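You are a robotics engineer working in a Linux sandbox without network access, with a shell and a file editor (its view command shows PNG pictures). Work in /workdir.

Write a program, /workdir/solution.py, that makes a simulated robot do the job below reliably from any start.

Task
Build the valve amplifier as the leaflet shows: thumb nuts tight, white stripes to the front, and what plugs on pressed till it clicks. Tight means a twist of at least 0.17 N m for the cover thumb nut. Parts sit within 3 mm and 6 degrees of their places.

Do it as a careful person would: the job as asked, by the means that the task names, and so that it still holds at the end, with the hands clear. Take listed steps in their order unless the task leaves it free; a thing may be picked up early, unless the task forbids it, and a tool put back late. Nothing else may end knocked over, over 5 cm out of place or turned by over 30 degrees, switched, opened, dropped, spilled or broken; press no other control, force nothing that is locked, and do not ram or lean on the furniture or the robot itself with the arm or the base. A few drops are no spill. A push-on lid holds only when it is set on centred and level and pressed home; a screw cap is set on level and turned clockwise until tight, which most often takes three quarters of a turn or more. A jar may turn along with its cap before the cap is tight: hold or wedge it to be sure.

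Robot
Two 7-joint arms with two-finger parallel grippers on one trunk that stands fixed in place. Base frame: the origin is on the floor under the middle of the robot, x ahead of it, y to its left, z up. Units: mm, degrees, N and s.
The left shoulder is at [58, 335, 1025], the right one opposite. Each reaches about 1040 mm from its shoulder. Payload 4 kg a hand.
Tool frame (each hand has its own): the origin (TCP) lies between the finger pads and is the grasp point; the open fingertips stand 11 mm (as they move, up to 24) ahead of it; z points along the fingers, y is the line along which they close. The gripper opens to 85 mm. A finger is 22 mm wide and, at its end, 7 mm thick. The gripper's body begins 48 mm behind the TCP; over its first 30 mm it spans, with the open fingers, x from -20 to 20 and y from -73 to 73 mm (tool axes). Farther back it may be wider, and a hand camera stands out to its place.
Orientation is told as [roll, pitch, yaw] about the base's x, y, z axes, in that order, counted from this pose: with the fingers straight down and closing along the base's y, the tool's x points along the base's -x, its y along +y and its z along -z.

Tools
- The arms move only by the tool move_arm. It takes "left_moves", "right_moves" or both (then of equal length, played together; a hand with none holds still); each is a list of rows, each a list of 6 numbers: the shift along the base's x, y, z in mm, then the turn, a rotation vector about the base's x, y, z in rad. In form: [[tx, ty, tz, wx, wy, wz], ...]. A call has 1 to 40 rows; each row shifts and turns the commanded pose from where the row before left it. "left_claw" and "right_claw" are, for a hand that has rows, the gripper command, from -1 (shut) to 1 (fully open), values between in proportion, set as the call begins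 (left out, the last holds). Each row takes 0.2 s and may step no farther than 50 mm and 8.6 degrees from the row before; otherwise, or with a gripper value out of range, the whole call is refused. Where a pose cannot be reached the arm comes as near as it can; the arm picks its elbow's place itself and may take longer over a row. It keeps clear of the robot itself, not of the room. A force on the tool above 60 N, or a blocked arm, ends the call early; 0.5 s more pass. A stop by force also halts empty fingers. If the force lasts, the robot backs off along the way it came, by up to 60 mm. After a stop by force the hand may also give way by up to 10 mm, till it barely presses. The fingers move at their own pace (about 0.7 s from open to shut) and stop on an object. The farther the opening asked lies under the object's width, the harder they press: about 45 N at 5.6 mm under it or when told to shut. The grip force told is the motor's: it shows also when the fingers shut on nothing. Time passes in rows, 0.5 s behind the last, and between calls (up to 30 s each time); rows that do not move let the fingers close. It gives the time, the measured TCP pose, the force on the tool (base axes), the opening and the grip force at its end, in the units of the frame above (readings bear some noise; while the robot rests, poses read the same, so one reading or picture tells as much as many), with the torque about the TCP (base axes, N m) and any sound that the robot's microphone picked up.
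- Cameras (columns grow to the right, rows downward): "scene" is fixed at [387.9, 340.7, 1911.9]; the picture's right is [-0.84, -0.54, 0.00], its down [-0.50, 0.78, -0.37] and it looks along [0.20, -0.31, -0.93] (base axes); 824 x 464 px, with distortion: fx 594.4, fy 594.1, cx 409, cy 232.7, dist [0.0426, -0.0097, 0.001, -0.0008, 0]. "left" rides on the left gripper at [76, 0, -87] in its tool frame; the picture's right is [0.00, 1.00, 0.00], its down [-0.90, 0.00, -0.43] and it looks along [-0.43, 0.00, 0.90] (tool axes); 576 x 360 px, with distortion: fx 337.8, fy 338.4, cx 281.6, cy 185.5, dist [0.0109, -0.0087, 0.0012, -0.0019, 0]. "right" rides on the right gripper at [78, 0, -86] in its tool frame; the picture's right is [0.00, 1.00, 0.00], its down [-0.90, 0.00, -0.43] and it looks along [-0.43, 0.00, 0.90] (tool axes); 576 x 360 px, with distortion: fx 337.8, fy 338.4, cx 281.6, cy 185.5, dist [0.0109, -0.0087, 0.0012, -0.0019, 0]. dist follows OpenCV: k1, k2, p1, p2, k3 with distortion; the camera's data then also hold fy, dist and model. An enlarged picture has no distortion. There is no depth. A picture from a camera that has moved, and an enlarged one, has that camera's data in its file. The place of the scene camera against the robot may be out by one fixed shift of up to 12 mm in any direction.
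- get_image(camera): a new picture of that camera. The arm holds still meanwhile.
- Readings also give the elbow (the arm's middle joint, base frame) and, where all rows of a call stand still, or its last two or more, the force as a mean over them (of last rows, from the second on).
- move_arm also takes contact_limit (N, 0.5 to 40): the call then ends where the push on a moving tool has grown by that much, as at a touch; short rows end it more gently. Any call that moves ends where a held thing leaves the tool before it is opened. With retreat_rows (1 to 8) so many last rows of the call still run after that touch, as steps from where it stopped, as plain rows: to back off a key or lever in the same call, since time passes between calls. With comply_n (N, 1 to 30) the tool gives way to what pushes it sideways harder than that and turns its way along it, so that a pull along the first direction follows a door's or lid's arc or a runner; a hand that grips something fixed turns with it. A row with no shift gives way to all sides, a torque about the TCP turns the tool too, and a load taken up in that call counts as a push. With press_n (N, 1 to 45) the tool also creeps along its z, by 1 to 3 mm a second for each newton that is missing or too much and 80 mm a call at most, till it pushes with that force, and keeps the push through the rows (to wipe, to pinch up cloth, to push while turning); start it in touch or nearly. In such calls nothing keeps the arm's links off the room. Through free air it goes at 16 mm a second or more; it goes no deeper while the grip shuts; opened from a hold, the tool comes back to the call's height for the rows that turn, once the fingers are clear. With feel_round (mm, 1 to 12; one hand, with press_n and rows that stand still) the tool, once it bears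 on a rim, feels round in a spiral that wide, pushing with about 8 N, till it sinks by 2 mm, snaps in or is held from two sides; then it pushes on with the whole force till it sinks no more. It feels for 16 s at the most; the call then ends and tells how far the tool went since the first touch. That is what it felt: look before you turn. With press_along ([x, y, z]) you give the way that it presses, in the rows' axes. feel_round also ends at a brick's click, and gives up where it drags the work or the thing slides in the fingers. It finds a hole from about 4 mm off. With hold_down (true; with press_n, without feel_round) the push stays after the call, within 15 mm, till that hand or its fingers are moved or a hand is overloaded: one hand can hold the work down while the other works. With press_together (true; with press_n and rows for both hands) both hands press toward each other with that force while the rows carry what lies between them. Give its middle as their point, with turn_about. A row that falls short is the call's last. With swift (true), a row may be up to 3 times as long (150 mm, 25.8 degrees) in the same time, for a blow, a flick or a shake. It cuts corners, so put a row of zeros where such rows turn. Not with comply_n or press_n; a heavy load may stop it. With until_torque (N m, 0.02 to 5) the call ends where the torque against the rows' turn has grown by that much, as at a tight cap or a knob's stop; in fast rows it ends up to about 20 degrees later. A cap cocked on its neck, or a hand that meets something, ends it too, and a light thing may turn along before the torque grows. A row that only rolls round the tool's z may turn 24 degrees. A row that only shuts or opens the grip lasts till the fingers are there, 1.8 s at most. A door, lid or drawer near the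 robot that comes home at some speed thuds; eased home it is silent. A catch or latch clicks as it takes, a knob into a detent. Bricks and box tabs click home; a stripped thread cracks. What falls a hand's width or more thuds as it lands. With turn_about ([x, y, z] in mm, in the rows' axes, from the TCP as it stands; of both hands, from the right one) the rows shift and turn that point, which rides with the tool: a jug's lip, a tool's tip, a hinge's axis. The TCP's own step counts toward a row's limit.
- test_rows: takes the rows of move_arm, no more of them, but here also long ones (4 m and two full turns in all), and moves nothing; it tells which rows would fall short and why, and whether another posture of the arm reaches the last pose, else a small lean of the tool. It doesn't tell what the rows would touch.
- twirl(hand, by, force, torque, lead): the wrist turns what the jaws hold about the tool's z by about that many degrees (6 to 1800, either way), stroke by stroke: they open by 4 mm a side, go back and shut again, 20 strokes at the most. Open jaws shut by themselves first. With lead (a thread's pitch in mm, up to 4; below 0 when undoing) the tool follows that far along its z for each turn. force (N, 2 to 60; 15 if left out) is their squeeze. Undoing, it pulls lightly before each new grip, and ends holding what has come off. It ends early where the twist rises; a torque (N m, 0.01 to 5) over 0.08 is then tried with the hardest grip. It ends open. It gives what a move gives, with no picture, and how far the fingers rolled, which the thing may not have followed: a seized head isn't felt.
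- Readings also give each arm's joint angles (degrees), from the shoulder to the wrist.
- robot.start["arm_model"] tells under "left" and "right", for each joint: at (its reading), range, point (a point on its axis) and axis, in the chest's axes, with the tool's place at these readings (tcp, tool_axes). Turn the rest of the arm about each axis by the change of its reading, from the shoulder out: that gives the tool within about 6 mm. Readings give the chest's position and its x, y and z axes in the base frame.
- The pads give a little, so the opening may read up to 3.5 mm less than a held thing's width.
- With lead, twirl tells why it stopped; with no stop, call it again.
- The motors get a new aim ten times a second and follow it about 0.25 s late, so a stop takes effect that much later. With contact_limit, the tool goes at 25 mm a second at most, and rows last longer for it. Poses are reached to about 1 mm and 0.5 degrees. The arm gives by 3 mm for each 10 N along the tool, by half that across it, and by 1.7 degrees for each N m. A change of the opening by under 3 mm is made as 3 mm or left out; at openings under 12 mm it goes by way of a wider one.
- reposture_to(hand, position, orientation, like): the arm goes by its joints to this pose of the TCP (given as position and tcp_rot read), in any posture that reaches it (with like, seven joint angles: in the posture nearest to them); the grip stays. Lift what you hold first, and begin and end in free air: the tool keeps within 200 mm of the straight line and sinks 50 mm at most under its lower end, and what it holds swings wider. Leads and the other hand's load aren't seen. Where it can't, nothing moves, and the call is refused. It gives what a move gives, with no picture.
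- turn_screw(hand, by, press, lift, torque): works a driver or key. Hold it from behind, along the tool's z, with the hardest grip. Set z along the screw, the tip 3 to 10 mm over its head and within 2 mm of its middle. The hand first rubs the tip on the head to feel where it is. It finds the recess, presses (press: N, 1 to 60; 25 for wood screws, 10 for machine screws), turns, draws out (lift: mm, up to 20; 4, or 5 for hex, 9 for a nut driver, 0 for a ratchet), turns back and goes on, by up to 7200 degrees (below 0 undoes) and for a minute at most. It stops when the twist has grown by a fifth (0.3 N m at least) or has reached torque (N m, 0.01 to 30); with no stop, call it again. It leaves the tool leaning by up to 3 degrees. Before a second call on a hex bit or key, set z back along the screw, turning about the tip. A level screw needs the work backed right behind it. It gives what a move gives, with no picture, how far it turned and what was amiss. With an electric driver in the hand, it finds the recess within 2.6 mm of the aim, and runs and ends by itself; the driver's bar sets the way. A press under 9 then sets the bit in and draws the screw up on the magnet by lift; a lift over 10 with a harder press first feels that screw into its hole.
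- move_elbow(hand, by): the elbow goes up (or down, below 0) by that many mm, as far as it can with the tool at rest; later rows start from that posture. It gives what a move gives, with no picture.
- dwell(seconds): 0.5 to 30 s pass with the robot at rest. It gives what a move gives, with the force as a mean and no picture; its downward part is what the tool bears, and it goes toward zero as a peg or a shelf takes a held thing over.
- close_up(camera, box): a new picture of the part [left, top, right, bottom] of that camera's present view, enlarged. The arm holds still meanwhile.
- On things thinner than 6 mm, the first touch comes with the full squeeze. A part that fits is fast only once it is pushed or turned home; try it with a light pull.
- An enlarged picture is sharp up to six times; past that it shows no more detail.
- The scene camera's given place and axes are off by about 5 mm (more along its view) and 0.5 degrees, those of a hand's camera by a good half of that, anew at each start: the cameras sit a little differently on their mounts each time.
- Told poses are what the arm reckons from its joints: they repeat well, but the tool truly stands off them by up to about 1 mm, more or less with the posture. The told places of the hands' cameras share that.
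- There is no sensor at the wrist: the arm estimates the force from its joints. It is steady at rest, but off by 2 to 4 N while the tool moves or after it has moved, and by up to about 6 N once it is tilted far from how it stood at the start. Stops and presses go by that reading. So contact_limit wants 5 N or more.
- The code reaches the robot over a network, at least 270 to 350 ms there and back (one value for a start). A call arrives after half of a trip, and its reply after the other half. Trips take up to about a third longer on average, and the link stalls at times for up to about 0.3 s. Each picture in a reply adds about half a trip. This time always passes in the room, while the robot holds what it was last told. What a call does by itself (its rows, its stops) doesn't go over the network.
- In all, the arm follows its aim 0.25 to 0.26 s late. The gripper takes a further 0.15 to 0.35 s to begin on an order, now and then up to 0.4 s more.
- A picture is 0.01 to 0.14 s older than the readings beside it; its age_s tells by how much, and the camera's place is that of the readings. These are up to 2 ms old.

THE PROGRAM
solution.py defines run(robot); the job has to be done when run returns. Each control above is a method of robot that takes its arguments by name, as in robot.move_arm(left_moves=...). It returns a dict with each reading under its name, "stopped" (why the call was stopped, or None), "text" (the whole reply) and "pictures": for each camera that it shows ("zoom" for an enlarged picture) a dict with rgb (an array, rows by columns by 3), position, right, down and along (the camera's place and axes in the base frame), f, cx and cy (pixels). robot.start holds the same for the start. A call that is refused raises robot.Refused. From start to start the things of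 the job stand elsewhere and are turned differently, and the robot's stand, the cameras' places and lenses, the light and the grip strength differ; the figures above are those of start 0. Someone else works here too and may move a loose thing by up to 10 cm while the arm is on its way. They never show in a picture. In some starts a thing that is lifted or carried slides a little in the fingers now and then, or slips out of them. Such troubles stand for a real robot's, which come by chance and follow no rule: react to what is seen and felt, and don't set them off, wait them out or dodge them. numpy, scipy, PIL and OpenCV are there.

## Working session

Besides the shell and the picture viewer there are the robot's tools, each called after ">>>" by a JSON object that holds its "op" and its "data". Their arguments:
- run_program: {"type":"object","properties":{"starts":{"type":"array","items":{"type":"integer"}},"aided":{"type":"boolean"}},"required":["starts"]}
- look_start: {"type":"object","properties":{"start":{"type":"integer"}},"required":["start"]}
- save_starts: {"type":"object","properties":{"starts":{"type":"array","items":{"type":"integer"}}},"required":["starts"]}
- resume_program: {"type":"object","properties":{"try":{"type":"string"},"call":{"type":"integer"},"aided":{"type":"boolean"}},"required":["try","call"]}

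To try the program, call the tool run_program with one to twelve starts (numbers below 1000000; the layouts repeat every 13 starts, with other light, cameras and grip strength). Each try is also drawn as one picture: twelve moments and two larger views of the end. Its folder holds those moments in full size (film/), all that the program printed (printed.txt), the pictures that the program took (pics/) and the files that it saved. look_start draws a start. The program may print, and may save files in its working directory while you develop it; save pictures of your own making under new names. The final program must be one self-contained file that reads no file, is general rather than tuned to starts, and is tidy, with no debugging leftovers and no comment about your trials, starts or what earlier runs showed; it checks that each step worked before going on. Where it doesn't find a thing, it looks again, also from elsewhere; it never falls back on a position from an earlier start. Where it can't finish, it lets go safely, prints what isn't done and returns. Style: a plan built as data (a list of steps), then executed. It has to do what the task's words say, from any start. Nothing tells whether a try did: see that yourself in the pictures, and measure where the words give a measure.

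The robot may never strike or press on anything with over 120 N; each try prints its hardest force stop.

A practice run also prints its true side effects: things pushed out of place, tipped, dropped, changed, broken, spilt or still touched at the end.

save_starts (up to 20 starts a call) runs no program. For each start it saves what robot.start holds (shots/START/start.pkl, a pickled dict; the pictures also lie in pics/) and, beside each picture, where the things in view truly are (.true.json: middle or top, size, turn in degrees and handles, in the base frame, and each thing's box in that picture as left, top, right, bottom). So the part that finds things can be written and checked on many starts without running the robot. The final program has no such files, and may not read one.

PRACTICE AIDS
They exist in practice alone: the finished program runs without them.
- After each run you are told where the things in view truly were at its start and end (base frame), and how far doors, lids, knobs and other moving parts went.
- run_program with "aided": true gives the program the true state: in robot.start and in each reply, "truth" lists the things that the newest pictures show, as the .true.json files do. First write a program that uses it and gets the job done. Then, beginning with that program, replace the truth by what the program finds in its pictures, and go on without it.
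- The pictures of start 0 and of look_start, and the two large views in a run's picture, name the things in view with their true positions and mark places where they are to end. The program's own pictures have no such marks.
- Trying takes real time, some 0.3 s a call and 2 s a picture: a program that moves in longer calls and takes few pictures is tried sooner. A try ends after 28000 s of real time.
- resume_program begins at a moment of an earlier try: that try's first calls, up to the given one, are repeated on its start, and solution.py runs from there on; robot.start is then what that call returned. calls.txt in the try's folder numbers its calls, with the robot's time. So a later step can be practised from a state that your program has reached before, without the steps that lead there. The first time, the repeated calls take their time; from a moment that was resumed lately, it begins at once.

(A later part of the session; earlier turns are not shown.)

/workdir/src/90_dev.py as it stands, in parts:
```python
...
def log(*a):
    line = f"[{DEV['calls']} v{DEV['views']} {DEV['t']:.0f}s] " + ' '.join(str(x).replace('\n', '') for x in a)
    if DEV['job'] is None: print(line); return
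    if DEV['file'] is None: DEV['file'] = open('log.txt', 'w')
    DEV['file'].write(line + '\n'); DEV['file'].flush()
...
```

>>> {"op": "run_program", "data": {"starts": [130,131,132,133]}}

```text
start 130: the program ran to its end; ended at 151 s after 72 calls; force stops 0; side effects: none; picture: runs/019_start130/film.png
truly, at the start (base frame, mm): amplifier chassis middle [634.0, -67.0, 816.0], turned -92.0 degrees; transformer cover middle [790.0, -295.0, 785.0], turned -78.0 degrees; transformer cover middle [750.0, -380.0, 785.0], turned -120.0 degrees; rectifier valve middle [735.0, 285.0, 815.0], turned -65.0 degrees; power valve middle [575.0, 215.0, 808.0], turned -120.0 degrees; power valve middle [655.0, 285.0, 808.0], turned -80.0 degrees; power valve middle [655.0, 145.0, 808.0], turned -50.0 degrees; power valve middle [735.0, 215.0, 808.0], turned -105.0 degrees; driver valve middle [575.0, 145.0, 798.0], turned -125.0 degrees; driver valve middle [655.0, 215.0, 798.0], turned -70.0 degrees; filter capacitor middle [735.0, 145.0, 799.0], turned -60.0 degrees; filter capacitor middle [575.0, 285.0, 799.0], turned -115.0 degrees; cover thumb nut middle [690.0, -285.0, 768.0], turned -90.0 degrees; cover thumb nut middle [656.0, -351.0, 768.0], turned 156.0 degrees; fuse carrier middle [815.0, -387.0, 770.0], turned 106.0 degrees; pointer knob middle [612.0, -262.0, 770.0], turned 79.0 degrees
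truly, at the end (base frame, mm): amplifier chassis middle [634.0, -67.0, 816.0], turned -92.0 degrees; transformer cover middle [790.0, -295.0, 785.0], turned -78.0 degrees; transformer cover middle [750.0, -380.0, 785.0], turned -120.0 degrees; rectifier valve middle [735.0, 285.0, 815.0], turned -65.0 degrees; power valve middle [575.0, 215.0, 808.0], turned -120.0 degrees; power valve middle [655.0, 285.0, 808.0], turned -80.0 degrees; power valve middle [655.0, 145.0, 808.0], turned -50.0 degrees; power valve middle [735.0, 215.0, 808.0], turned -105.0 degrees; driver valve middle [575.0, 145.0, 798.0], turned -125.0 degrees; driver valve middle [655.0, 215.0, 798.0], turned -70.0 degrees; filter capacitor middle [698.0, -17.0, 847.0], turned -91.0 degrees; filter capacitor middle [575.0, 285.0, 799.0], turned -115.0 degrees; cover thumb nut middle [690.0, -285.0, 768.0], turned -90.0 degrees; cover thumb nut middle [656.0, -351.0, 768.0], turned 156.0 degrees; fuse carrier middle [813.0, -387.0, 770.0], turned -174.0 degrees; pointer knob middle [564.0, -7.0, 824.0], turned -91.0 degrees

start 131: the program ran to its end; ended at 309 s after 134 calls; force stops 0; side effects: none; picture: runs/019_start131/film.png
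truly, at the start (base frame, mm): amplifier chassis middle [700.0, -20.0, 816.0], turned -90.0 degrees; transformer cover middle [745.0, -277.0, 785.0], turned -58.0 degrees; transformer cover middle [784.0, -387.0, 785.0], turned -73.0 degrees; rectifier valve middle [735.0, 335.0, 815.0], turned -65.0 degrees; power valve middle [575.0, 265.0, 808.0], turned -120.0 degrees; power valve middle [655.0, 335.0, 808.0], turned -80.0 degrees; power valve middle [655.0, 195.0, 808.0], turned -50.0 degrees; power valve middle [735.0, 265.0, 808.0], turned -105.0 degrees; driver valve middle [575.0, 195.0, 798.0], turned -125.0 degrees; driver valve middle [655.0, 265.0, 798.0], turned -70.0 degrees; filter capacitor middle [735.0, 195.0, 799.0], turned -60.0 degrees; filter capacitor middle [575.0, 335.0, 799.0], turned -115.0 degrees; cover thumb nut middle [690.0, -235.0, 768.0], turned -90.0 degrees; cover thumb nut middle [690.0, -303.0, 768.0], turned -90.0 degrees; fuse carrier middle [813.0, -491.0, 759.0], turned 154.0 degrees; pointer knob middle [539.0, -320.0, 770.0], turned -92.0 degrees
truly, at the end (base frame, mm): amplifier chassis middle [700.0, -20.0, 816.0], turned -90.0 degrees; transformer cover middle [763.0, -137.0, 835.0], turned -90.0 degrees; transformer cover middle [784.0, -387.0, 785.0], turned -73.0 degrees; rectifier valve middle [735.0, 335.0, 815.0], turned -65.0 degrees; power valve middle [575.0, 265.0, 808.0], turned -120.0 degrees; power valve middle [655.0, 335.0, 808.0], turned -80.0 degrees; power valve middle [655.0, 195.0, 808.0], turned -50.0 degrees; power valve middle [735.0, 265.0, 808.0], turned -105.0 degrees; driver valve middle [575.0, 195.0, 798.0], turned -125.0 degrees; driver valve middle [655.0, 265.0, 798.0], turned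 -70.0 degrees; filter capacitor middle [735.0, 195.0, 799.0], turned -60.0 degrees; cover thumb nut middle [762.0, -138.0, 867.0], turned -126.0 degrees; cover thumb nut middle [690.0, -303.0, 768.0], turned -90.0 degrees; fuse carrier middle [813.0, -491.0, 759.0], turned 154.0 degrees; pointer knob middle [539.0, -320.0, 770.0], turned -92.0 degrees; pointer knob middle [611.0, -286.0, 770.0], turned 95.0 degrees

start 132: the program ran to its end; ended at 191 s after 99 calls; force stops 0; side effects: none; picture: runs/019_start132/film.png
truly, at the start (base frame, mm): amplifier chassis middle [700.0, -20.0, 816.0], turned -90.0 degrees; transformer cover middle [610.0, -269.0, 785.0], turned 116.0 degrees; transformer cover middle [790.0, -340.0, 785.0], turned -98.0 degrees; rectifier valve middle [735.0, 335.0, 815.0], turned -65.0 degrees; power valve middle [575.0, 265.0, 808.0], turned -120.0 degrees; power valve middle [655.0, 335.0, 808.0], turned -80.0 degrees; power valve middle [655.0, 195.0, 808.0], turned -50.0 degrees; power valve middle [735.0, 265.0, 808.0], turned -105.0 degrees; driver valve middle [575.0, 195.0, 798.0], turned -125.0 degrees; driver valve middle [655.0, 265.0, 798.0], turned -70.0 degrees; filter capacitor middle [712.0, 218.0, 776.0], turned -68.0 degrees; filter capacitor middle [575.0, 335.0, 799.0], turned -115.0 degrees; cover thumb nut middle [679.0, -234.0, 768.0], turned 125.0 degrees; cover thumb nut middle [686.0, -314.0, 768.0], turned 43.0 degrees; fuse carrier middle [630.0, -393.0, 770.0], turned 43.0 degrees; pointer knob middle [543.0, -116.0, 770.0], turned 124.0 degrees
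truly, at the end (base frame, mm): amplifier chassis middle [700.0, -20.0, 816.0], turned -90.0 degrees; transformer cover middle [610.0, -269.0, 785.0], turned 116.0 degrees; transformer cover middle [790.0, -340.0, 785.0], turned -98.0 degrees; rectifier valve middle [688.0, -20.0, 863.0], turned -90.0 degrees; power valve middle [575.0, 265.0, 808.0], turned -120.0 degrees; power valve middle [655.0, 335.0, 808.0], turned -80.0 degrees; power valve middle [688.0, 102.0, 856.0], turned -90.0 degrees; power valve middle [735.0, 265.0, 808.0], turned -105.0 degrees; driver valve middle [575.0, 195.0, 798.0], turned -125.0 degrees; driver valve middle [626.0, 102.0, 846.0], turned -90.0 degrees; filter capacitor middle [712.0, 218.0, 776.0], turned -67.0 degrees; filter capacitor middle [575.0, 335.0, 799.0], turned -115.0 degrees; cover thumb nut middle [679.0, -234.0, 768.0], turned 125.0 degrees; cover thumb nut middle [686.0, -314.0, 768.0], turned 43.0 degrees; fuse carrier middle [629.0, -391.0, 770.0], turned 104.0 degrees; pointer knob middle [543.0, -116.0, 770.0], turned 124.0 degrees

start 133: the program ran to its end; ended at 172 s after 82 calls; force stops 0; side effects: none; picture: runs/019_start133/film.png
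truly, at the start (base frame, mm): amplifier chassis middle [700.0, 30.0, 816.0], turned -90.0 degrees; transformer cover middle [686.0, -393.0, 780.0], turned -7.0 degrees; transformer cover middle [771.0, -215.0, 785.0], turned -134.0 degrees; rectifier valve middle [735.0, 385.0, 815.0], turned -65.0 degrees; power valve middle [575.0, 315.0, 808.0], turned -120.0 degrees; power valve middle [655.0, 385.0, 808.0], turned -80.0 degrees; power valve middle [655.0, 245.0, 808.0], turned -50.0 degrees; power valve middle [735.0, 315.0, 808.0], turned -105.0 degrees; driver valve middle [575.0, 245.0, 798.0], turned -125.0 degrees; driver valve middle [655.0, 315.0, 798.0], turned -70.0 degrees; filter capacitor middle [735.0, 245.0, 799.0], turned -60.0 degrees; filter capacitor middle [554.0, 174.0, 776.0], turned -118.0 degrees; cover thumb nut middle [658.0, -190.0, 768.0], turned -139.0 degrees; cover thumb nut middle [690.0, -253.0, 768.0], turned -90.0 degrees; fuse carrier middle [825.0, -292.0, 770.0], turned -19.0 degrees; pointer knob middle [595.0, -184.0, 770.0], turned 179.0 degrees
truly, at the end (base frame, mm): amplifier chassis middle [700.0, 30.0, 816.0], turned -90.0 degrees; transformer cover middle [686.0, -393.0, 780.0], turned -7.0 degrees; transformer cover middle [771.0, -215.0, 785.0], turned -134.0 degrees; rectifier valve middle [735.0, 385.0, 815.0], turned -65.0 degrees; power valve middle [575.0, 315.0, 808.0], turned -120.0 degrees; power valve middle [655.0, 385.0, 808.0], turned -80.0 degrees; power valve middle [655.0, 245.0, 808.0], turned -50.0 degrees; power valve middle [735.0, 315.0, 808.0], turned -105.0 degrees; driver valve middle [575.0, 245.0, 798.0], turned -125.0 degrees; driver valve middle [655.0, 315.0, 798.0], turned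 -70.0 degrees; filter capacitor middle [735.0, 245.0, 799.0], turned -60.0 degrees; filter capacitor middle [554.0, 174.0, 776.0], turned -118.0 degrees; cover thumb nut middle [658.0, -190.0, 768.0], turned -139.0 degrees; cover thumb nut middle [690.0, -253.0, 768.0], turned -90.0 degrees; fuse carrier middle [825.0, -292.0, 770.0], turned -19.0 degrees; pointer knob middle [628.0, 30.0, 824.0], turned -91.0 degrees
  the fuse carrier is no longer between the fingers
  the fuse carrier is no longer between the fingers
  the fuse carrier is no longer between the fingers
  the fuse carrier is no longer between the fingers
FAILED put on fuse carrier 1
```

```bash
cd /workdir; tail -6 /tmp/mem.log; sed -n 20,26p /tmp/mem.log; cat > lg.sh <<'EOF'
#!/bin/bash
# lg.sh folder [pattern]: log without the mv lines
grep -v "    mv " runs/$1/log.txt | grep -E "${2:-.}" | cut -c1-${W:-190}
EOF
chmod +x lg.sh; ./lg.sh 019_start133 | sed -n 3,60p; ./lg.sh 019_start131 'stroke|==|check|call'
```

```text
14:58:55
Mem:            3984         498        3542          13         134        3486
4/0.0 3/0.0 236/6.5 
14:59:25
Mem:            3984         358        3610          13         238        3625

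Mem:            3984        1087        2782          13         335        2897
4/0.0 3/0.0 216/36.2 4/0.0 3/0.0 215/32.0 4/0.0 3/0.0 280/34.5 4/0.0 3/0.0 215/32.7 
14:49:25
Mem:            3984        1069        2800          13         336        2915
4/0.0 3/0.0 216/31.7 4/0.0 3/0.0 215/27.8 4/0.0 3/0.0 262/29.3 4/0.0 3/0.0 215/26.8 
14:49:55
Mem:            3984        1064        2804          13         337        2920
[16 v10 19s] survey [699.5  30.3 811.5] -89.70535912966355 []
[16 v10 19s] PRINT done: find the chassis and the parts
[16 v10 19s] == done; next: put on fuse carrier 1 cpu 45 real 108
[16 v10 19s] plan fuse carrier [ 824.9 -291.   770.6] 90 right 15.3 margin 9.0 w 18 tilts 52 38 to [761.5  30.6 834. ] 0 True
[19 v11 58s] review False cover 0 [ 771.9 -214.7  785.8] [-0.3  0.9  0.2] 0.96 95 3.6 3.6
[19 v11 58s] review False knob 2 [ 803.3 -355.2  769.6] [-0.5  2.   1.5] 0.92 60 2.0 1.6
[19 v11 58s] review True fuse carrier 91 [ 824.9 -291.   770.6] [ -1.9 -11.   -0.3] 0.78 14 0.7 -0.3
[19 v11 58s] plan fuse carrier [ 823.  -302.   770.2] 91 right 16.5 margin 5.0 w 18 tilts 46 45 to [761.5  30.6 834. ] 0 True
[21 v12 61s] review False cover 0 [ 771.6 -213.8  786. ] [-0.4 -0.7  0.1] 1.0 101 3.3 3.3
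[21 v12 61s] review False knob 0 [ 802.8 -353.2  771.1] [-0.3  0.1 -0.5] 0.75 52 2.0 2.1
[21 v12 61s] review True fuse carrier 90 [ 823.  -302.   770.2] [-1.6 -2.4  0.3] 0.64 14 0.2 0.3
[21 v12 61s] searched []
[23 v13 66s] review False cover 0 [ 771.2 -214.5  786. ] [0.2 0.6 0. ] 0.67 85 -1.0 -1.1
[23 v13 66s] review False cover 13 [ 687.6 -393.4  780.4] [-0.7 -0.3 -0.8] 0.82 121 3.9 4.0
[23 v13 66s] review False knob 0 [ 802.5 -353.   770.6] [-0.4 -0.6  0.3] 0.61 34 3.5 3.0
[23 v13 66s] searched [('fuse carrier', array([ 826., -292.,  771.]), 90)]
[23 v13 66s] plan fuse carrier [ 826.2 -291.7  770.5] 90 right 15.9 margin 9.0 w 18 tilts 45 45 to [761.5  30.6 834. ] 0 True
[25 v14 71s] review True fuse carrier 90 [ 826.2 -291.7  770.5] [ 0.1  0.5 -0. ] 0.97 35 0.7 0.7
[25 v14 71s] searched [('cover', array([ 767., -156.,  782.]), 2)]
[28 v15 75s] at grasp 0.93 21 -2.4 [-0.2  0.3  0.2  0.  -0.  -0. ] hand off [ 0.3 -0.5  0.2]
[28 v15 75s] 
[28 v15 75s] PRINT   the fuse carrier is no longer between the fingers
[29 v15 78s] plan fuse carrier [ 826.3 -291.2  770.5] 90 right 17.0 margin 9.0 w 18 tilts 45 45 to [761.5  30.6 834. ] 0 True
[31 v16 80s] review True fuse carrier 90 [ 826.3 -291.2  770.5] [ 0.   0.8 -0.2] 0.95 36 0.9 0.8
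[31 v16 80s] review False cover 2 [ 766.8 -156.2  782. ] [ 0.  -3.2 -0.4] 0.73 53 3.6 3.7
[34 v17 83s] at grasp 0.82 18 -2.6 [ 0.   0.4  0.6 -0.1  0.  -0. ] hand off [ 0.6 -0.2  0.1]
[34 v17 83s] 
[34 v17 83s] PRINT   the fuse carrier is no longer between the fingers
[35 v17 86s] plan fuse carrier [ 826.3 -290.4  770.2] 90 right 16.9 margin 9.0 w 18 tilts 45 45 to [761.5  30.6 834. ] 0 True
[37 v18 88s] review True fuse carrier 90 [ 826.3 -290.4  770.2] [-0.2 -1.1  0.2] 0.92 34 0.5 0.5
[37 v18 88s] review False cover 2 [ 766.9 -159.4  781.7] [-1.2  2.8  0.1] 0.7 52 3.6 3.5
[37 v18 88s] searched []
[39 v19 93s] review False knob 0 [ 802.5 -353.   770.6] [-0.4 -2.   0.3] 0.62 35 3.6 3.0
[39 v19 93s] searched [('fuse carrier', array([ 826., -292.,  771.]), 90)]
[39 v19 93s] plan fuse carrier [ 826.2 -291.8  770.5] 90 right 16.2 margin 9.0 w 18 tilts 45 45 to [761.5  30.6 834. ] 0 True
[41 v20 98s] review False cover 2 [ 765.6 -156.6  781.8] [ 1.8 -0.2  0.1] 0.8 53 3.6 3.6
[41 v20 98s] review True fuse carrier 90 [ 826.2 -291.8  770.5] [-0.1  0.9 -0.1] 1.0 36 0.6 0.6
[44 v21 102s] at grasp 0.93 21 -2.3 [ 0.1  0.3  0.3 -0.   0.   0.1] hand off [ 0.2 -0.1 -0.4]
[44 v21 102s] 
[44 v21 102s] PRINT   the fuse carrier is no longer between the fingers
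[45 v21 105s] plan fuse carrier [ 826.  -290.9  770.4] 90 right 16.7 margin 9.0 w 18 tilts 45 45 to [761.5  30.6 834. ] 0 True
[47 v22 108s] review False cover 2 [ 767.5 -156.8  781.8] [-0.4 -0.2 -0.1] 0.69 52 3.6 3.6
[47 v22 108s] review True fuse carrier 90 [ 826.  -290.9  770.4] [ 0.1 -0.5  0. ] 0.97 34 0.7 0.6
[50 v23 112s] at grasp 0.92 22 -2.4 [-0.4  0.5  0.3  0.   0.  -0.1] hand off [-0.1 -0.  -0.5]
[50 v23 112s] 
[50 v23 112s] PRINT   the fuse carrier is no longer between the fingers
[50 v23 112s] PRINT FAILED put on fuse carrier 1
[51 v23 115s] plan knob [ 595.6 -184.6  771.1] 0 right 2.1 margin 9.0 w 26 tilts 10 10 to [627.5  29.9 814.5] 0 True
[53 v24 120s] review False thumb nut 0 [ 658.6 -190.   768.1] [0.9 0.6 0.5] 0.61 47 -1.2 -1.2
[53 v24 120s] review True knob 0 [ 595.6 -184.6  771.1] [0.4 1.  0. ] 0.9 78 1.8 1.8
[53 v24 120s] searched []
[53 v24 120s] stripe 121 True 10 -1.0
[53 v24 120s] plan knob [ 596.  -183.6  771.1] 0 right 2.7 margin 9.0 w 26 tilts 10 10 to [627.5  29.9 814.5] 0 True
[55 v25 124s] review True knob 0 [ 596.  -183.6  771.1] [-0.1  0.1  0.1] 0.9 69 0.5 0.5
[55 v25 124s] searched []
[57 v26 127s] review False thumb nut 0 [ 690.7 -253.   768.2] [-0.3  0.6  0.3] 0.77 57 4.3 4.3
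[57 v26 127s] review False knob 0 [ 622.8 -242.7  770.9] [0.3 0.5 0. ] 0.8 54 3.2 3.2
[57 v26 127s] review False cover 3 [ 767.1 -157.   781.8] [ 2.7 -2.8 -0. ] 0.08 9 -1.9 -2.1
[3 v0 16s]   call reposture_to {'hand': 'left'} None [] [0.0, 0.0, -0.8] 85.3 []
[17 v10 35s] == done; next: put on cover 2 cpu 41 real 114
[33 v15 95s]   call move_arm {'contact_limit': 7} stopped in row 13 (right hand): the force on the tool changed by as much as was asked; the commanded pose now  [] [-1.9, -2.1, 0.3] 56.1 []
[36 v16 98s] check cover True 0.82 219 [-0.5  0.8 -0.8] 0.5 -0.1
[36 v16 98s] == done; next: put on thumb nut 2 cpu 44 real 195
[54 v22 125s] check thumb nut True 0.81 68 [-0.3  0.   7.7] 0.3 0.0
[54 v22 125s] == done; next: tighten thumb nut 2 cpu 47 real 246
[54 v22 125s] strokes right 22 -94.3545669033384 140
[62 v23 140s] stroke 135 5.62 0.04 -0.03
[66 v23 150s] stroke 135 5.25 0.12 -0.04
[70 v23 159s] stroke 135 4.87 0.03 -0.11
[74 v23 169s] stroke 135 4.5 0.09 -0.02
[78 v23 178s] stroke 135 4.12 0.32 0.02
[82 v23 188s] stroke 135 3.75 -0.02 -0.15
[86 v23 197s] stroke 135 3.37 0.14 0.01
[90 v23 207s] stroke 135 3.0 0.02 0.07
[94 v23 216s] stroke 135 2.62 0.32 0.06
[98 v23 226s] stroke 135 2.25 0.3 0.06
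[102 v23 235s] stroke 135 1.87 0.05 0.0
[106 v23 245s] stroke 135 1.5 0.33 0.08
[110 v23 255s] stroke 135 1.12 0.19 -0.04
[114 v23 264s] stroke 135 0.75 0.16 -0.14
[118 v23 274s] stroke 135 0.37 0.14 0.04
[122 v23 284s] stroke 135 0 0.14 0.1
[125 v23 292s]   call move_arm {'swift': True, 'until_torque': 0.55} stopped in row 4 (right hand): the held thing left the tool; the commanded pose is now the measured one [] [-0.7, 0.3, 1.
[127 v23 295s] stroke 72 0 -0.05 -0.07
[130 v23 301s]   call move_arm {'swift': True, 'until_torque': 0.55} stopped in row 3 (right hand): the torque grew by the amount asked; the commanded pose is now the measured one [] [0.9, -
[132 v23 304s] stroke 38 0 0.67 0.58
[133 v23 305s] == done; next: None cpu 48 real 739
```

```bash
cd /workdir; ./lg.sh 019_start132 | sed -n 3,120p
```

```text
[16 v10 20s] survey [701.2 -20.1 810. ] -89.93067246506686 []
[16 v10 20s] PRINT done: find the chassis and the parts
[16 v10 20s] == done; next: put on rectifier 1 cpu 37 real 95
[16 v10 20s] plan rectifier [736.5 334.  814.4] 0 left 1.2 margin 9.0 w 36 tilts 10 10 to [689.2 -20.1 822. ] 0 True
[19 v11 60s] review True rectifier 0 [736.5 334.  814.4] [ 0.  -0.4  0.2] 0.55 42 2.4 2.4
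[19 v11 60s] stripe 145 True 10 0.0
[20 v12 60s] other power valve [654.6 196.1 807.5] [ 1.3 -3.4  0. ] 0.65 22
[21 v13 60s] other capacitor [575.8 334.  798.6] [-0.3 -0.3 -0.1] 0.85 22
[22 v14 60s] other driver valve [654.6 265.8 797.5] [ 0.7 -2.3 -0. ] 0.62 43
[23 v15 60s] other power valve [654.7 336.5 807.4] [ 0.7 -3.   0.1] 0.63 45
[24 v16 60s] other power valve [736.5 266.3 807.5] [-0.1 -3.3  0. ] 0.61 47
[24 v16 60s] plan rectifier [736.5 333.6 814.7] 0 left 2.6 margin 9.0 w 36 tilts 20 20 to [689.2 -20.1 822. ] 0 True
[27 v17 76s] review True rectifier 0 [736.5 333.6 814.7] [-1.5  1.  -0.1] 0.98 40 3.1 3.1
[27 v17 76s] review False power valve 0 [736.5 266.3 807.5] [ 0.3 -3.2 -0. ] 0.76 48 1.4 1.6
[27 v17 76s] review False ring 0 [735.6 193.7 767.8] [-0.1 -0.6 -0.3] 0.79 91 0.6 0.7
[30 v18 81s] at grasp 0.65 45 3.0 [ 0.4  0.1  0.2 -0.4 -0.4 -0. ] hand off [-0.7  0.4 -0. ]
[34 v19 89s] chassis 0.74 265 [-1.5 -0.7  1.5 -0.   0.  -0. ]
[34 v19 89s] held 0.57 41 [[-0.1  0.   0.1] [ 0.5 -0.3  0. ]] 0.29 20 [[-1.2 -0.  -7.3] [ 0.  -3.7 -0. ]]
[34 v19 89s] line up [ 2.6  1.5 26.8] 0.5 3.12
[36 v20 92s] chassis 0.73 236 [-0.   0.1  0.  -0.   0.  -0.1]
[36 v20 92s] held 0.62 43 [[ 0.   0.   0.1] [ 0.1  0.  -0. ]] 0.26 17 [[-1.4 -0.  -7.2] [ 0.1 -4.4  0.1]]
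[36 v20 92s] line up [-0.7 -1.6 15.5] 0.5 1.81
[38 v21 94s] chassis 0.75 240 [ 0.1 -0.1 -0.  -0.   0.   0. ]
[38 v21 94s] held 0.6 42 [[ 0.  -0.   0.1] [ 0.   0.   0. ]] 0.28 19 [[-1.1  0.1 -7.5] [-0.  -3.7  0. ]]
[38 v21 94s] line up [ 0.2  0.  16. ] 0.3 0.31
[40 v21 99s] lowered 2.0
[41 v21 100s]   call move_arm {'press_n': 28, 'press_along': [0, 0, -1]} None [] [-6.9, 6.1, 20.7] 35.9 []
[42 v21 102s]   call move_arm {'press_n': 37, 'press_along': [0, 0, -1]} None ['heard: snap'] [-15.7, 10.7, 34.9] 35.9 []
[43 v21 103s]   call move_arm {'press_n': 6, 'press_along': [0, 0, -1]} None [] [-3.9, 3.7, 9.0] 35.9 []
[47 v22 108s] chassis 0.82 627 [ 0.1 -0.7 -0.2 -0.   0.   0. ]
[47 v22 108s] stripe 0 False 0 0.0
[47 v22 108s] check rectifier False 0.89 54 [-0.2 -0.2  0.4] 0.6 0.0
[49 v23 112s] chassis 0.8 682 [-0.4  0.3  0.  -0.  -0.   0.1]
[49 v23 112s] stripe 157 True 10 0.0
[49 v23 112s] check rectifier True 0.87 122 [-0.2 -0.5  0.5] 1.0 -0.4
[49 v23 112s] PRINT done: put on rectifier 1
[49 v23 112s] == done; next: put on power valve 1 cpu 46 real 230
[49 v23 112s] plan power valve [654.6 196.1 807.5] 0 left 0.7 margin 9.0 w 28 tilts 10 10 to [687.2 100.9 823.4] 0 True
[51 v24 118s] review False driver valve 0 [574.3 195.5 797.4] [ 2.3 -1.1  0.2] 0.64 39 2.1 1.9
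[51 v24 118s] review True power valve 0 [654.6 196.1 807.5] [ 0.3 -1.8  0. ] 0.66 50 2.2 2.3
[51 v24 118s] stripe 90 True 10 1.0
[52 v25 118s] other driver valve [576.6 194.4 797.6] [-3.  -0.1 -0.1] 0.52 35
[53 v26 118s] other driver valve [654.6 265.8 797.5] [ 0.3 -1.7 -0. ] 0.69 62
[53 v26 118s] stripe 135 True 10 0.0
[54 v27 118s] other power valve [736.7 263.1 807.5] [-0.   1.6  0.1] 0.73 72
[54 v27 118s] stripe 153 True 10 0.0
[54 v27 118s] plan power valve [654.9 194.4 807.5] 0 left 1.0 margin 9.0 w 28 tilts 10 10 to [687.2 100.9 823.4] 0 True
[56 v28 123s] review False capacitor 89 [713.  217.6 775.4] [ 0.4  0.4 -0.2] 0.76 139 4.0 4.0
[56 v28 123s] review False driver valve 0 [576.6 194.4 797.6] [-1.3  0.4 -0.1] 0.68 48 2.3 1.8
[56 v28 123s] review True power valve 0 [654.9 194.4 807.5] [ 0.5 -2.3 -0.1] 0.67 45 1.8 2.3
[56 v28 123s] review False driver valve 0 [654.9 264.1 797.5] [-0.1  1.7 -0. ] 1.0 15 2.5 3.1
[56 v28 123s] review False power valve 0 [574.2 265.2 807.5] [ 0.6 -0.6 -0. ] 0.81 46 1.7 1.4
[56 v28 123s] review False power valve 0 [736.7 264.8 807.6] [-1.8 -0.1 -0.1] 0.77 58 2.4 2.2
[56 v28 123s] review False ring 0 [735.5 193.1 767.4] [ 0.   1.5 -0.1] 0.87 92 0.2 -0.3
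[59 v29 129s] at grasp 0.46 38 2.1 [-0.5  0.5  0.1  0.3  0.2 -0. ] hand off [-0.3  0.9  0. ]
[63 v30 135s] chassis 0.72 221 [ 0.9 -0.2 -0.7  0.   0.  -0. ]
[63 v30 135s] held 0.67 57 [[-0.8  0.3  0.1] [-0.9  1.7  0.1]] 0.56 52 [[-4.4 -0.2 -1.7] [ 0.  -5.9  0. ]]
[63 v30 135s] line up [ 0.1  0.9 28.4] 1.9 1.28
[65 v31 137s] chassis 0.69 194 [-0.1  0.2  0.1  0.   0.   0. ]
[65 v31 137s] held 0.74 63 [[-0.1  0.1 -0.1] [-0.3  0.  -0. ]] 0.66 62 [[-0.4 -0.1 -5.5] [-0.2 -3.9 -0.4]]
[65 v31 137s] line up [ 0.3  0.8 15.5] 0.5 0.83
[67 v31 142s] lowered 2.5
[68 v31 143s]   call move_arm {'press_n': 28, 'press_along': [0, 0, -1]} None ['heard: snap'] [-10.2, 3.3, 21.9] 27.9 []
[69 v31 145s]   call move_arm {'press_n': 6, 'press_along': [0, 0, -1]} None [] [-4.8, 1.3, 7.4] 27.9 []
[73 v32 150s] chassis 0.7 283 [-0.2 -0.1 -0.1 -0.   0.  -0.1]
[73 v32 150s] stripe 0 False 0 0.0
[73 v32 150s] check power valve False 0.71 68 [-0.8  0.1  1.3] 1.7 0.0
[75 v33 152s] chassis 0.88 638 [ 0.   0.3  1.2 -0.  -0.  -0. ]
[75 v33 152s] stripe 171 True 10 0.0
[75 v33 152s] check power valve True 0.82 110 [-0.  -0.2 -0.1] 0.6 -0.6
[75 v33 152s] PRINT done: put on power valve 1
[75 v33 152s] == done; next: put on driver valve 1 cpu 52 real 313
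[75 v33 152s] plan driver valve [654.7 265.8 797.5] 0 left 0.5 margin 9.0 w 26 tilts 0 0 to [626.1 101.1 823.7] 0 True
[77 v34 157s] review False capacitor 90 [713.4 218.  775.2] [ 0.3 -0.8 -0.1] 0.81 107 4.3 4.4
[77 v34 157s] review True driver valve 0 [654.7 265.8 797.5] [ 0.3 -0.8  0. ] 0.74 52 2.4 2.1
[77 v34 157s] review False power valve 0 [734.9 264.7 807.5] [ 0.1  0.1 -0. ] 0.79 57 2.0 2.0
[80 v35 161s] at grasp 0.65 66 2.6 [ 0.1 -0.2  0.1 -1.4  0.3  0. ] hand off [-0.6  0.4  0.4]
[84 v36 167s] chassis 0.7 117 [ 0.1  0.  -1.4  0.   0.   0.1]
[84 v36 167s] held 0.69 68 [[-0.2  0.2  0.2] [ 0.3 -0.1  0. ]] 0.52 40 [[ -5.7   0.1  -5.7] [  0.  -14.8   0.1]]
[84 v36 167s] line up [ 0.1  0.1 28.3] 0.3 0.22
[86 v37 169s] chassis 0.62 93 [-0.1  0.1 -0.1  0.   0.   0. ]
[86 v37 169s] held 0.68 67 [[-0.1 -0.   0.2] [ 0.   0.   0. ]] 0.56 37 [[ -6.4  -0.2  -4.1] [  0.  -18.4   0.2]]
[86 v37 169s] line up [ 0.9 -0.  16.6] 0.3 0.92
[88 v38 171s] chassis 0.6 90 [-0.1 -0.4 -0.1  0.   0.  -0. ]
[88 v38 171s] held 0.66 59 [[-0.   0.  -0.1] [ 0.  -0.3 -0. ]] 0.54 40 [[ -6.4  -0.1  -3.9] [  0.  -17.    0.2]]
[88 v38 171s] line up [-0.3  0.3 16.6] 0.5 0.53
[90 v38 176s] lowered 3.3
[91 v38 177s]   call move_arm {'press_n': 28, 'press_along': [0, 0, -1]} None ['heard: snap'] [-7.9, 4.1, 24.2] 26.0 []
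[92 v38 179s]   call move_arm {'press_n': 6, 'press_along': [0, 0, -1]} None [] [-2.4, 1.7, 6.5] 26.0 []
[96 v39 183s] chassis 0.72 138 [ 0.1  0.3  0.5  0.   0.  -0.1]
[96 v39 183s] stripe 0 False 0 0.0
[96 v39 183s] check driver valve False 0.73 70 [-0.7  0.1  0.1] 1.8 0.0
[98 v40 186s] chassis 0.79 528 [ 0.   0.3  1.2  0.  -0.  -0. ]
[98 v40 186s] stripe 160 True 10 0.0
[98 v40 186s] check driver valve True 0.86 113 [ 0.  -0.4  0. ] 1.0 -0.2
[98 v40 186s] PRINT done: put on driver valve 1
[98 v40 186s] == done; next: None cpu 54 real 379
```

```bash
cd /workdir; OMP_NUM_THREADS=1 python3 vv.py runs/019_start133 11 13 14 15 24 25; ./lg.sh 019_start130 | sed -n 3,80p
```

```text
[16 v10 20s] survey [633.3 -66.8 811.5] -91.65618474395457 []
[16 v10 20s] PRINT done: find the chassis and the parts
[16 v10 20s] == done; next: put on capacitor 1 cpu 41 real 102
[16 v10 20s] plan capacitor [734.1 143.7 800.7] 0 left 1.3 margin 9.0 w 30 tilts 20 20 to [696.8 -16.6 823.5] 0 True
[19 v11 59s] review True capacitor 0 [734.1 143.7 800.7] [-0.2  1.4 -0.6] 0.96 159 3.8 3.4
[19 v11 59s] review False power valve 0 [734.7 213.5 809. ] [-0.8  1.2  0.1] 0.67 43 1.7 1.5
[19 v11 59s] stripe 126 True 10 0.0
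[20 v12 59s] other power valve [733.8 214.8 809.1] [-0.1  0.  -0. ] 0.71 67
[20 v12 59s] stripe 148 True 10 0.0
[21 v13 59s] other power valve [652.9 144.4 809. ] [0.7 0.6 0. ] 0.75 54
[21 v13 59s] stripe 81 False 10 0.0
[22 v14 59s] other driver valve [653.6 213.3 799. ] [-0.5  2.   0. ] 0.64 30
[23 v15 59s] other power valve [654.3 283.6 808.9] [-0.2  1.3  0.1] 0.51 42
[24 v16 59s] other rectifier [734.4 283.6 816.2] [-0.6  1.1  0. ] 0.83 73
[24 v16 59s] stripe 147 True 10 0.0
[24 v16 59s] plan capacitor [733.8 145.  800.1] 0 left 2.6 margin 9.0 w 30 tilts 20 20 to [696.8 -16.6 823.5] 0 True
[27 v17 72s] review True capacitor 0 [733.8 145.  800.1] [ 0.4 -1.5  0.3] 0.96 114 2.9 2.6
[27 v17 72s] review False power valve 0 [733.7 214.8 809.1] [ 0.4 -1.3  0. ] 0.63 45 1.8 1.6
[30 v18 77s] at grasp 0.99 147 2.5 [ 0.  -0.3  0.4 -0.   0.  -0. ] hand off [-0.5 -0.8  0.8]
[34 v19 82s] chassis 0.72 137 [-0.3 -1.5  0.4  0.  -0.  -0.1]
[34 v19 82s] held 0.95 138 [[ 0.1  0.1 -0.2] [ 0.5 -0.1  0. ]] 0.95 140 [[ 0.2  0.1 -0.4] [ 0.4 -0.1 -0. ]]
[34 v19 82s] line up [-0.2  0.5 26.6] 0.7 0.66
[36 v20 84s] chassis 0.71 119 [ 0.2 -0.1 -0.2  0.  -0.   0. ]
[36 v20 84s] held 0.94 137 [[-0.   0.  -0. ] [ 0.1  0.  -0. ]] 0.94 137 [[ 0.   0.  -0.1] [ 0.1  0.1 -0. ]]
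[36 v20 84s] line up [ 0.8  0.4 16.3] 0.5 1.0
[38 v21 86s] chassis 0.71 118 [ 0.   0.3  0.   0.  -0.   0. ]
[38 v21 86s] held 0.95 138 [[ 0.  0. -0.] [ 0.  0. -0.]] 0.95 138 [[ 0.1  0.  -0.1] [ 0.   0.  -0. ]]
[38 v21 86s] line up [-0.4  0.  16. ] 0.2 0.44
[40 v21 91s] lowered 2.7
[41 v21 92s]   call move_arm {'press_n': 28, 'press_along': [0, 0, -1]} None [] [-6.7, 3.9, 22.7] 29.6 []
[42 v21 94s]   call move_arm {'press_n': 37, 'press_along': [0, 0, -1]} None ['heard: snap'] [-13.8, 10.0, 33.5] 29.6 []
[43 v21 95s]   call move_arm {'press_n': 6, 'press_along': [0, 0, -1]} None [] [-3.8, 4.0, 9.4] 29.6 []
[47 v22 100s] chassis 0.77 285 [-0.2 -0.2 -0.1 -0.   0.  -0.1]
[47 v22 100s] stripe 0 False 0 0.0
[47 v22 100s] check capacitor False 0.87 126 [0.4 0.1 1.8] 0.4 -0.1
[49 v23 103s] chassis 0.81 320 [-0.2  0.1 -0.3  0.  -0.   0. ]
[49 v23 103s] stripe 154 True 10 0.0
[49 v23 103s] check capacitor True 0.96 255 [ 0.1 -0.5  1.5] 0.6 0.6
[49 v23 103s] PRINT done: put on capacitor 1
[49 v23 103s] == done; next: put on knob 1 cpu 49 real 232
[49 v23 103s] plan knob [ 611.8 -262.   771.1] 0 right 3.2 margin 9.0 w 26 tilts 0 0 to [562.6  -8.  814.3] 0 True
[52 v24 112s] review True knob 0 [ 611.8 -262.   771.1] [ 0.2  0.9 -0.3] 0.82 54 2.0 1.7
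[52 v24 112s] stripe 126 True 10 -1.0
[52 v24 112s] plan knob [ 612.  -261.1  770.7] 0 right 4.7 margin 9.0 w 26 tilts 10 10 to [562.6  -8.  814.3] 0 True
[54 v25 119s] review True knob 0 [ 612.  -261.1  770.7] [-0.4 -1.2  0.2] 0.84 65 3.0 2.9
[54 v25 119s] stripe 199 True 10 -0.0
[57 v26 122s] at grasp 0.78 81 2.0 [-0.  -0.1  0.2 -0.  -0.  -0.2] hand off [ 0.4 -0.1  0. ]
[61 v27 132s] chassis 0.8 158 [ 1.   1.9 -0.  -0.   0.   0.1]
[61 v27 132s] held 0.79 82 [[-0.1  0.1 -0.4] [-0.  -0.1 -0.2]] 0.8 83 [[ 0.1  0.1 -1. ] [-0.1 -0.1 -0.5]]
[61 v27 132s] stripe 95 True 10 0.0
[61 v27 132s] line up [-1.3 -1.2 28. ] 0.4 1.77
[63 v28 134s] chassis 0.79 153 [ 0.3 -0.2 -0.1  0.   0.   0. ]
[63 v28 134s] held 0.82 86 [[ 0.  -0.  -0.2] [-0.   0.1 -0.1]] 0.54 43 [[ -6.9  -0.1  12.6] [  0.  -15.1   0.2]]
[63 v28 134s] stripe 96 True 10 0.0
[63 v28 134s] line up [ 0.5 -0.  17.6] 0.3 0.54
[65 v28 139s]   call move_arm {'contact_limit': 7} stopped in row 10 (right hand): the force on the tool changed by as much as was asked; the commanded pose now  [] [-0.9, -0.7, 0.5] 25.6 []
[65 v28 139s] lowered 1.3
[66 v28 141s]   call move_arm {'press_n': 28, 'press_along': [0, 0, -1]} None ['heard: snap'] [-6.9, -3.8, 23.2] 25.6 []
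[67 v28 142s]   call move_arm {'press_n': 6, 'press_along': [0, 0, -1]} None [] [-2.5, -1.8, 6.4] 25.6 []
[71 v29 146s] chassis 0.78 132 [ 0.1  0.1 -0.  -0.   0.   0. ]
[71 v29 146s] stripe 168 True 10 -0.0
[71 v29 146s] check knob True 0.99 102 [-0.2  0.   0.2] 0.0 0.1
[71 v29 146s] PRINT done: put on knob 1
[71 v29 146s] == done; next: None cpu 51 real 315
```

View /workdir/view/vv.png

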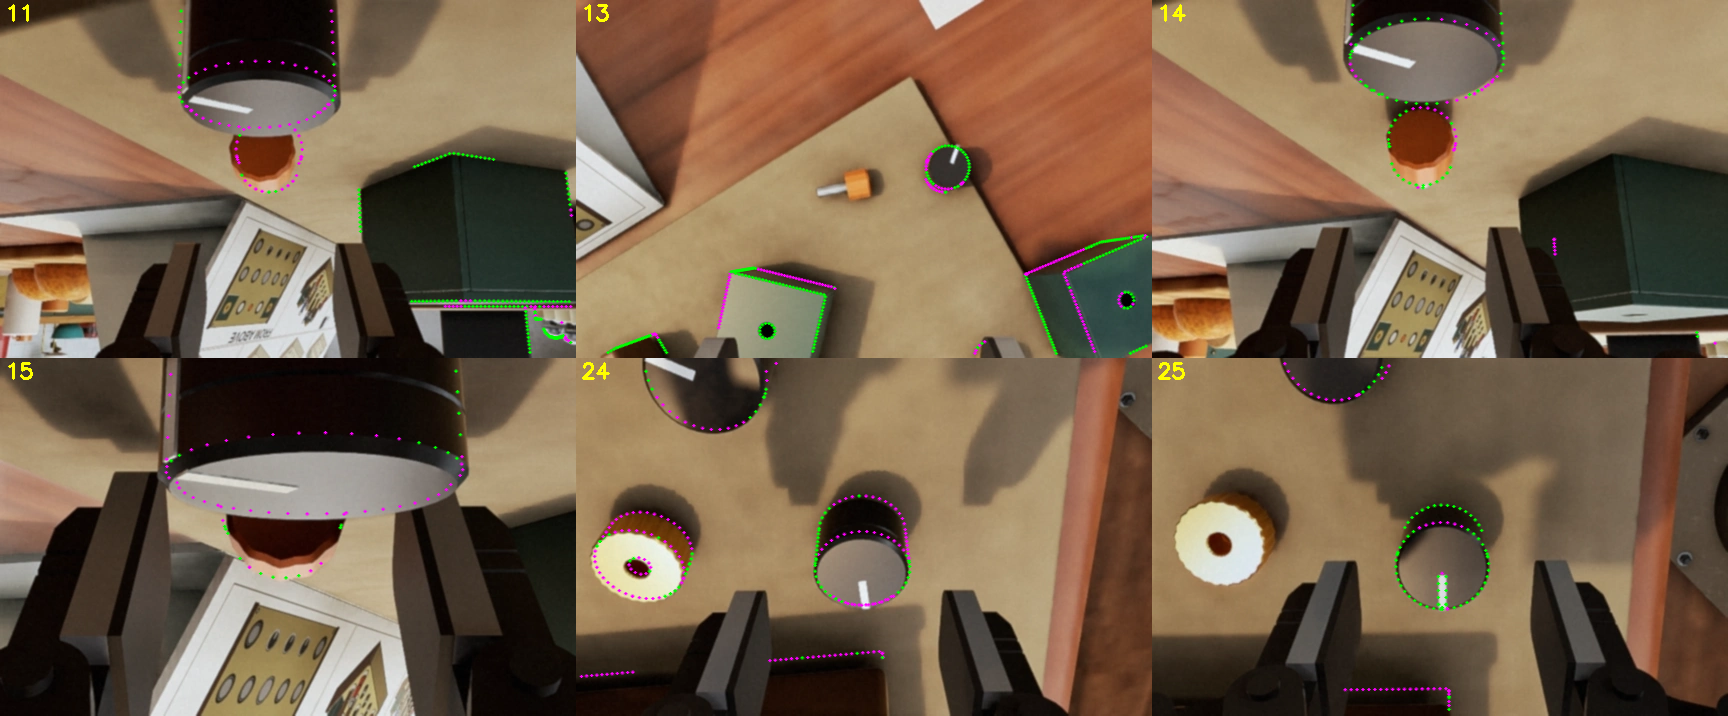

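```bash
cd /workdir; ls; wc -l src/*; cat cfg.txt; cat build.sh final.sh lg.sh
```

```text
__pycache__
ba.py
both.sh
build.sh
cfg.txt
cview.py
data
dev.py
e1.py
e2.py
e3.py
e4.py
e5.py
e6.py
final.sh
gview.py
lg.sh
lib0.py
mont.py
old
pics
runs
shots
solution.py
src
start0
t1.py
t10.py
t11.py
t12.py
t13.py
t14.py
t15.py
t16.py
t17.py
t18.py
t19.py
t2.py
t20.py
t21.py
t22.py
t23.py
t24.py
t25.py
t3.py
t30.py
t31.py
t32.py
t4.py
t5.py
t6.py
t7.py
t8.py
t9.py
view
vv.py
xlib.py
    98 src/10_geom.py
   230 src/20_shape.py
   156 src/30_parts.py
   190 src/40_view.py
   104 src/50_arm.py
    71 src/52_room.py
   366 src/53_find.py
   131 src/54_look.py
   217 src/55_hand.py
   267 src/57_plan.py
   174 src/60_work.py
   339 src/62_job.py
    63 src/90_dev.py
  2406 total
{130:dict(only=['capacitor 1','knob 1'],tries=4,limit=900),131:dict(only=['cover 2','nut 2'],tries=3,limit=900),132:dict(only=['rectifier','driver valve 1','power valve 1'],tries=3,limit=900),133:dict(only=['fuse','knob 2'],tries=4,limit=900)}
#!/bin/bash
# build.sh [extra file]: concatenates src (and an experiment) into solution.py
cd /workdir; cat src/*.py $@ > solution.py; python3 -m py_compile solution.py && wc -l solution.py
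#!/bin/bash
# the final program: without the dev file and the dev lines
cd /workdir; cat $(ls src/*.py | grep -v 90_dev) | grep -v '#DEV$' > solution.py; python3 -m py_compile solution.py && wc -l solution.py
#!/bin/bash
# lg.sh folder [pattern]: log without the mv lines
grep -v "    mv " runs/$1/log.txt | grep -E "${2:-.}" | cut -c1-${W:-190}
```

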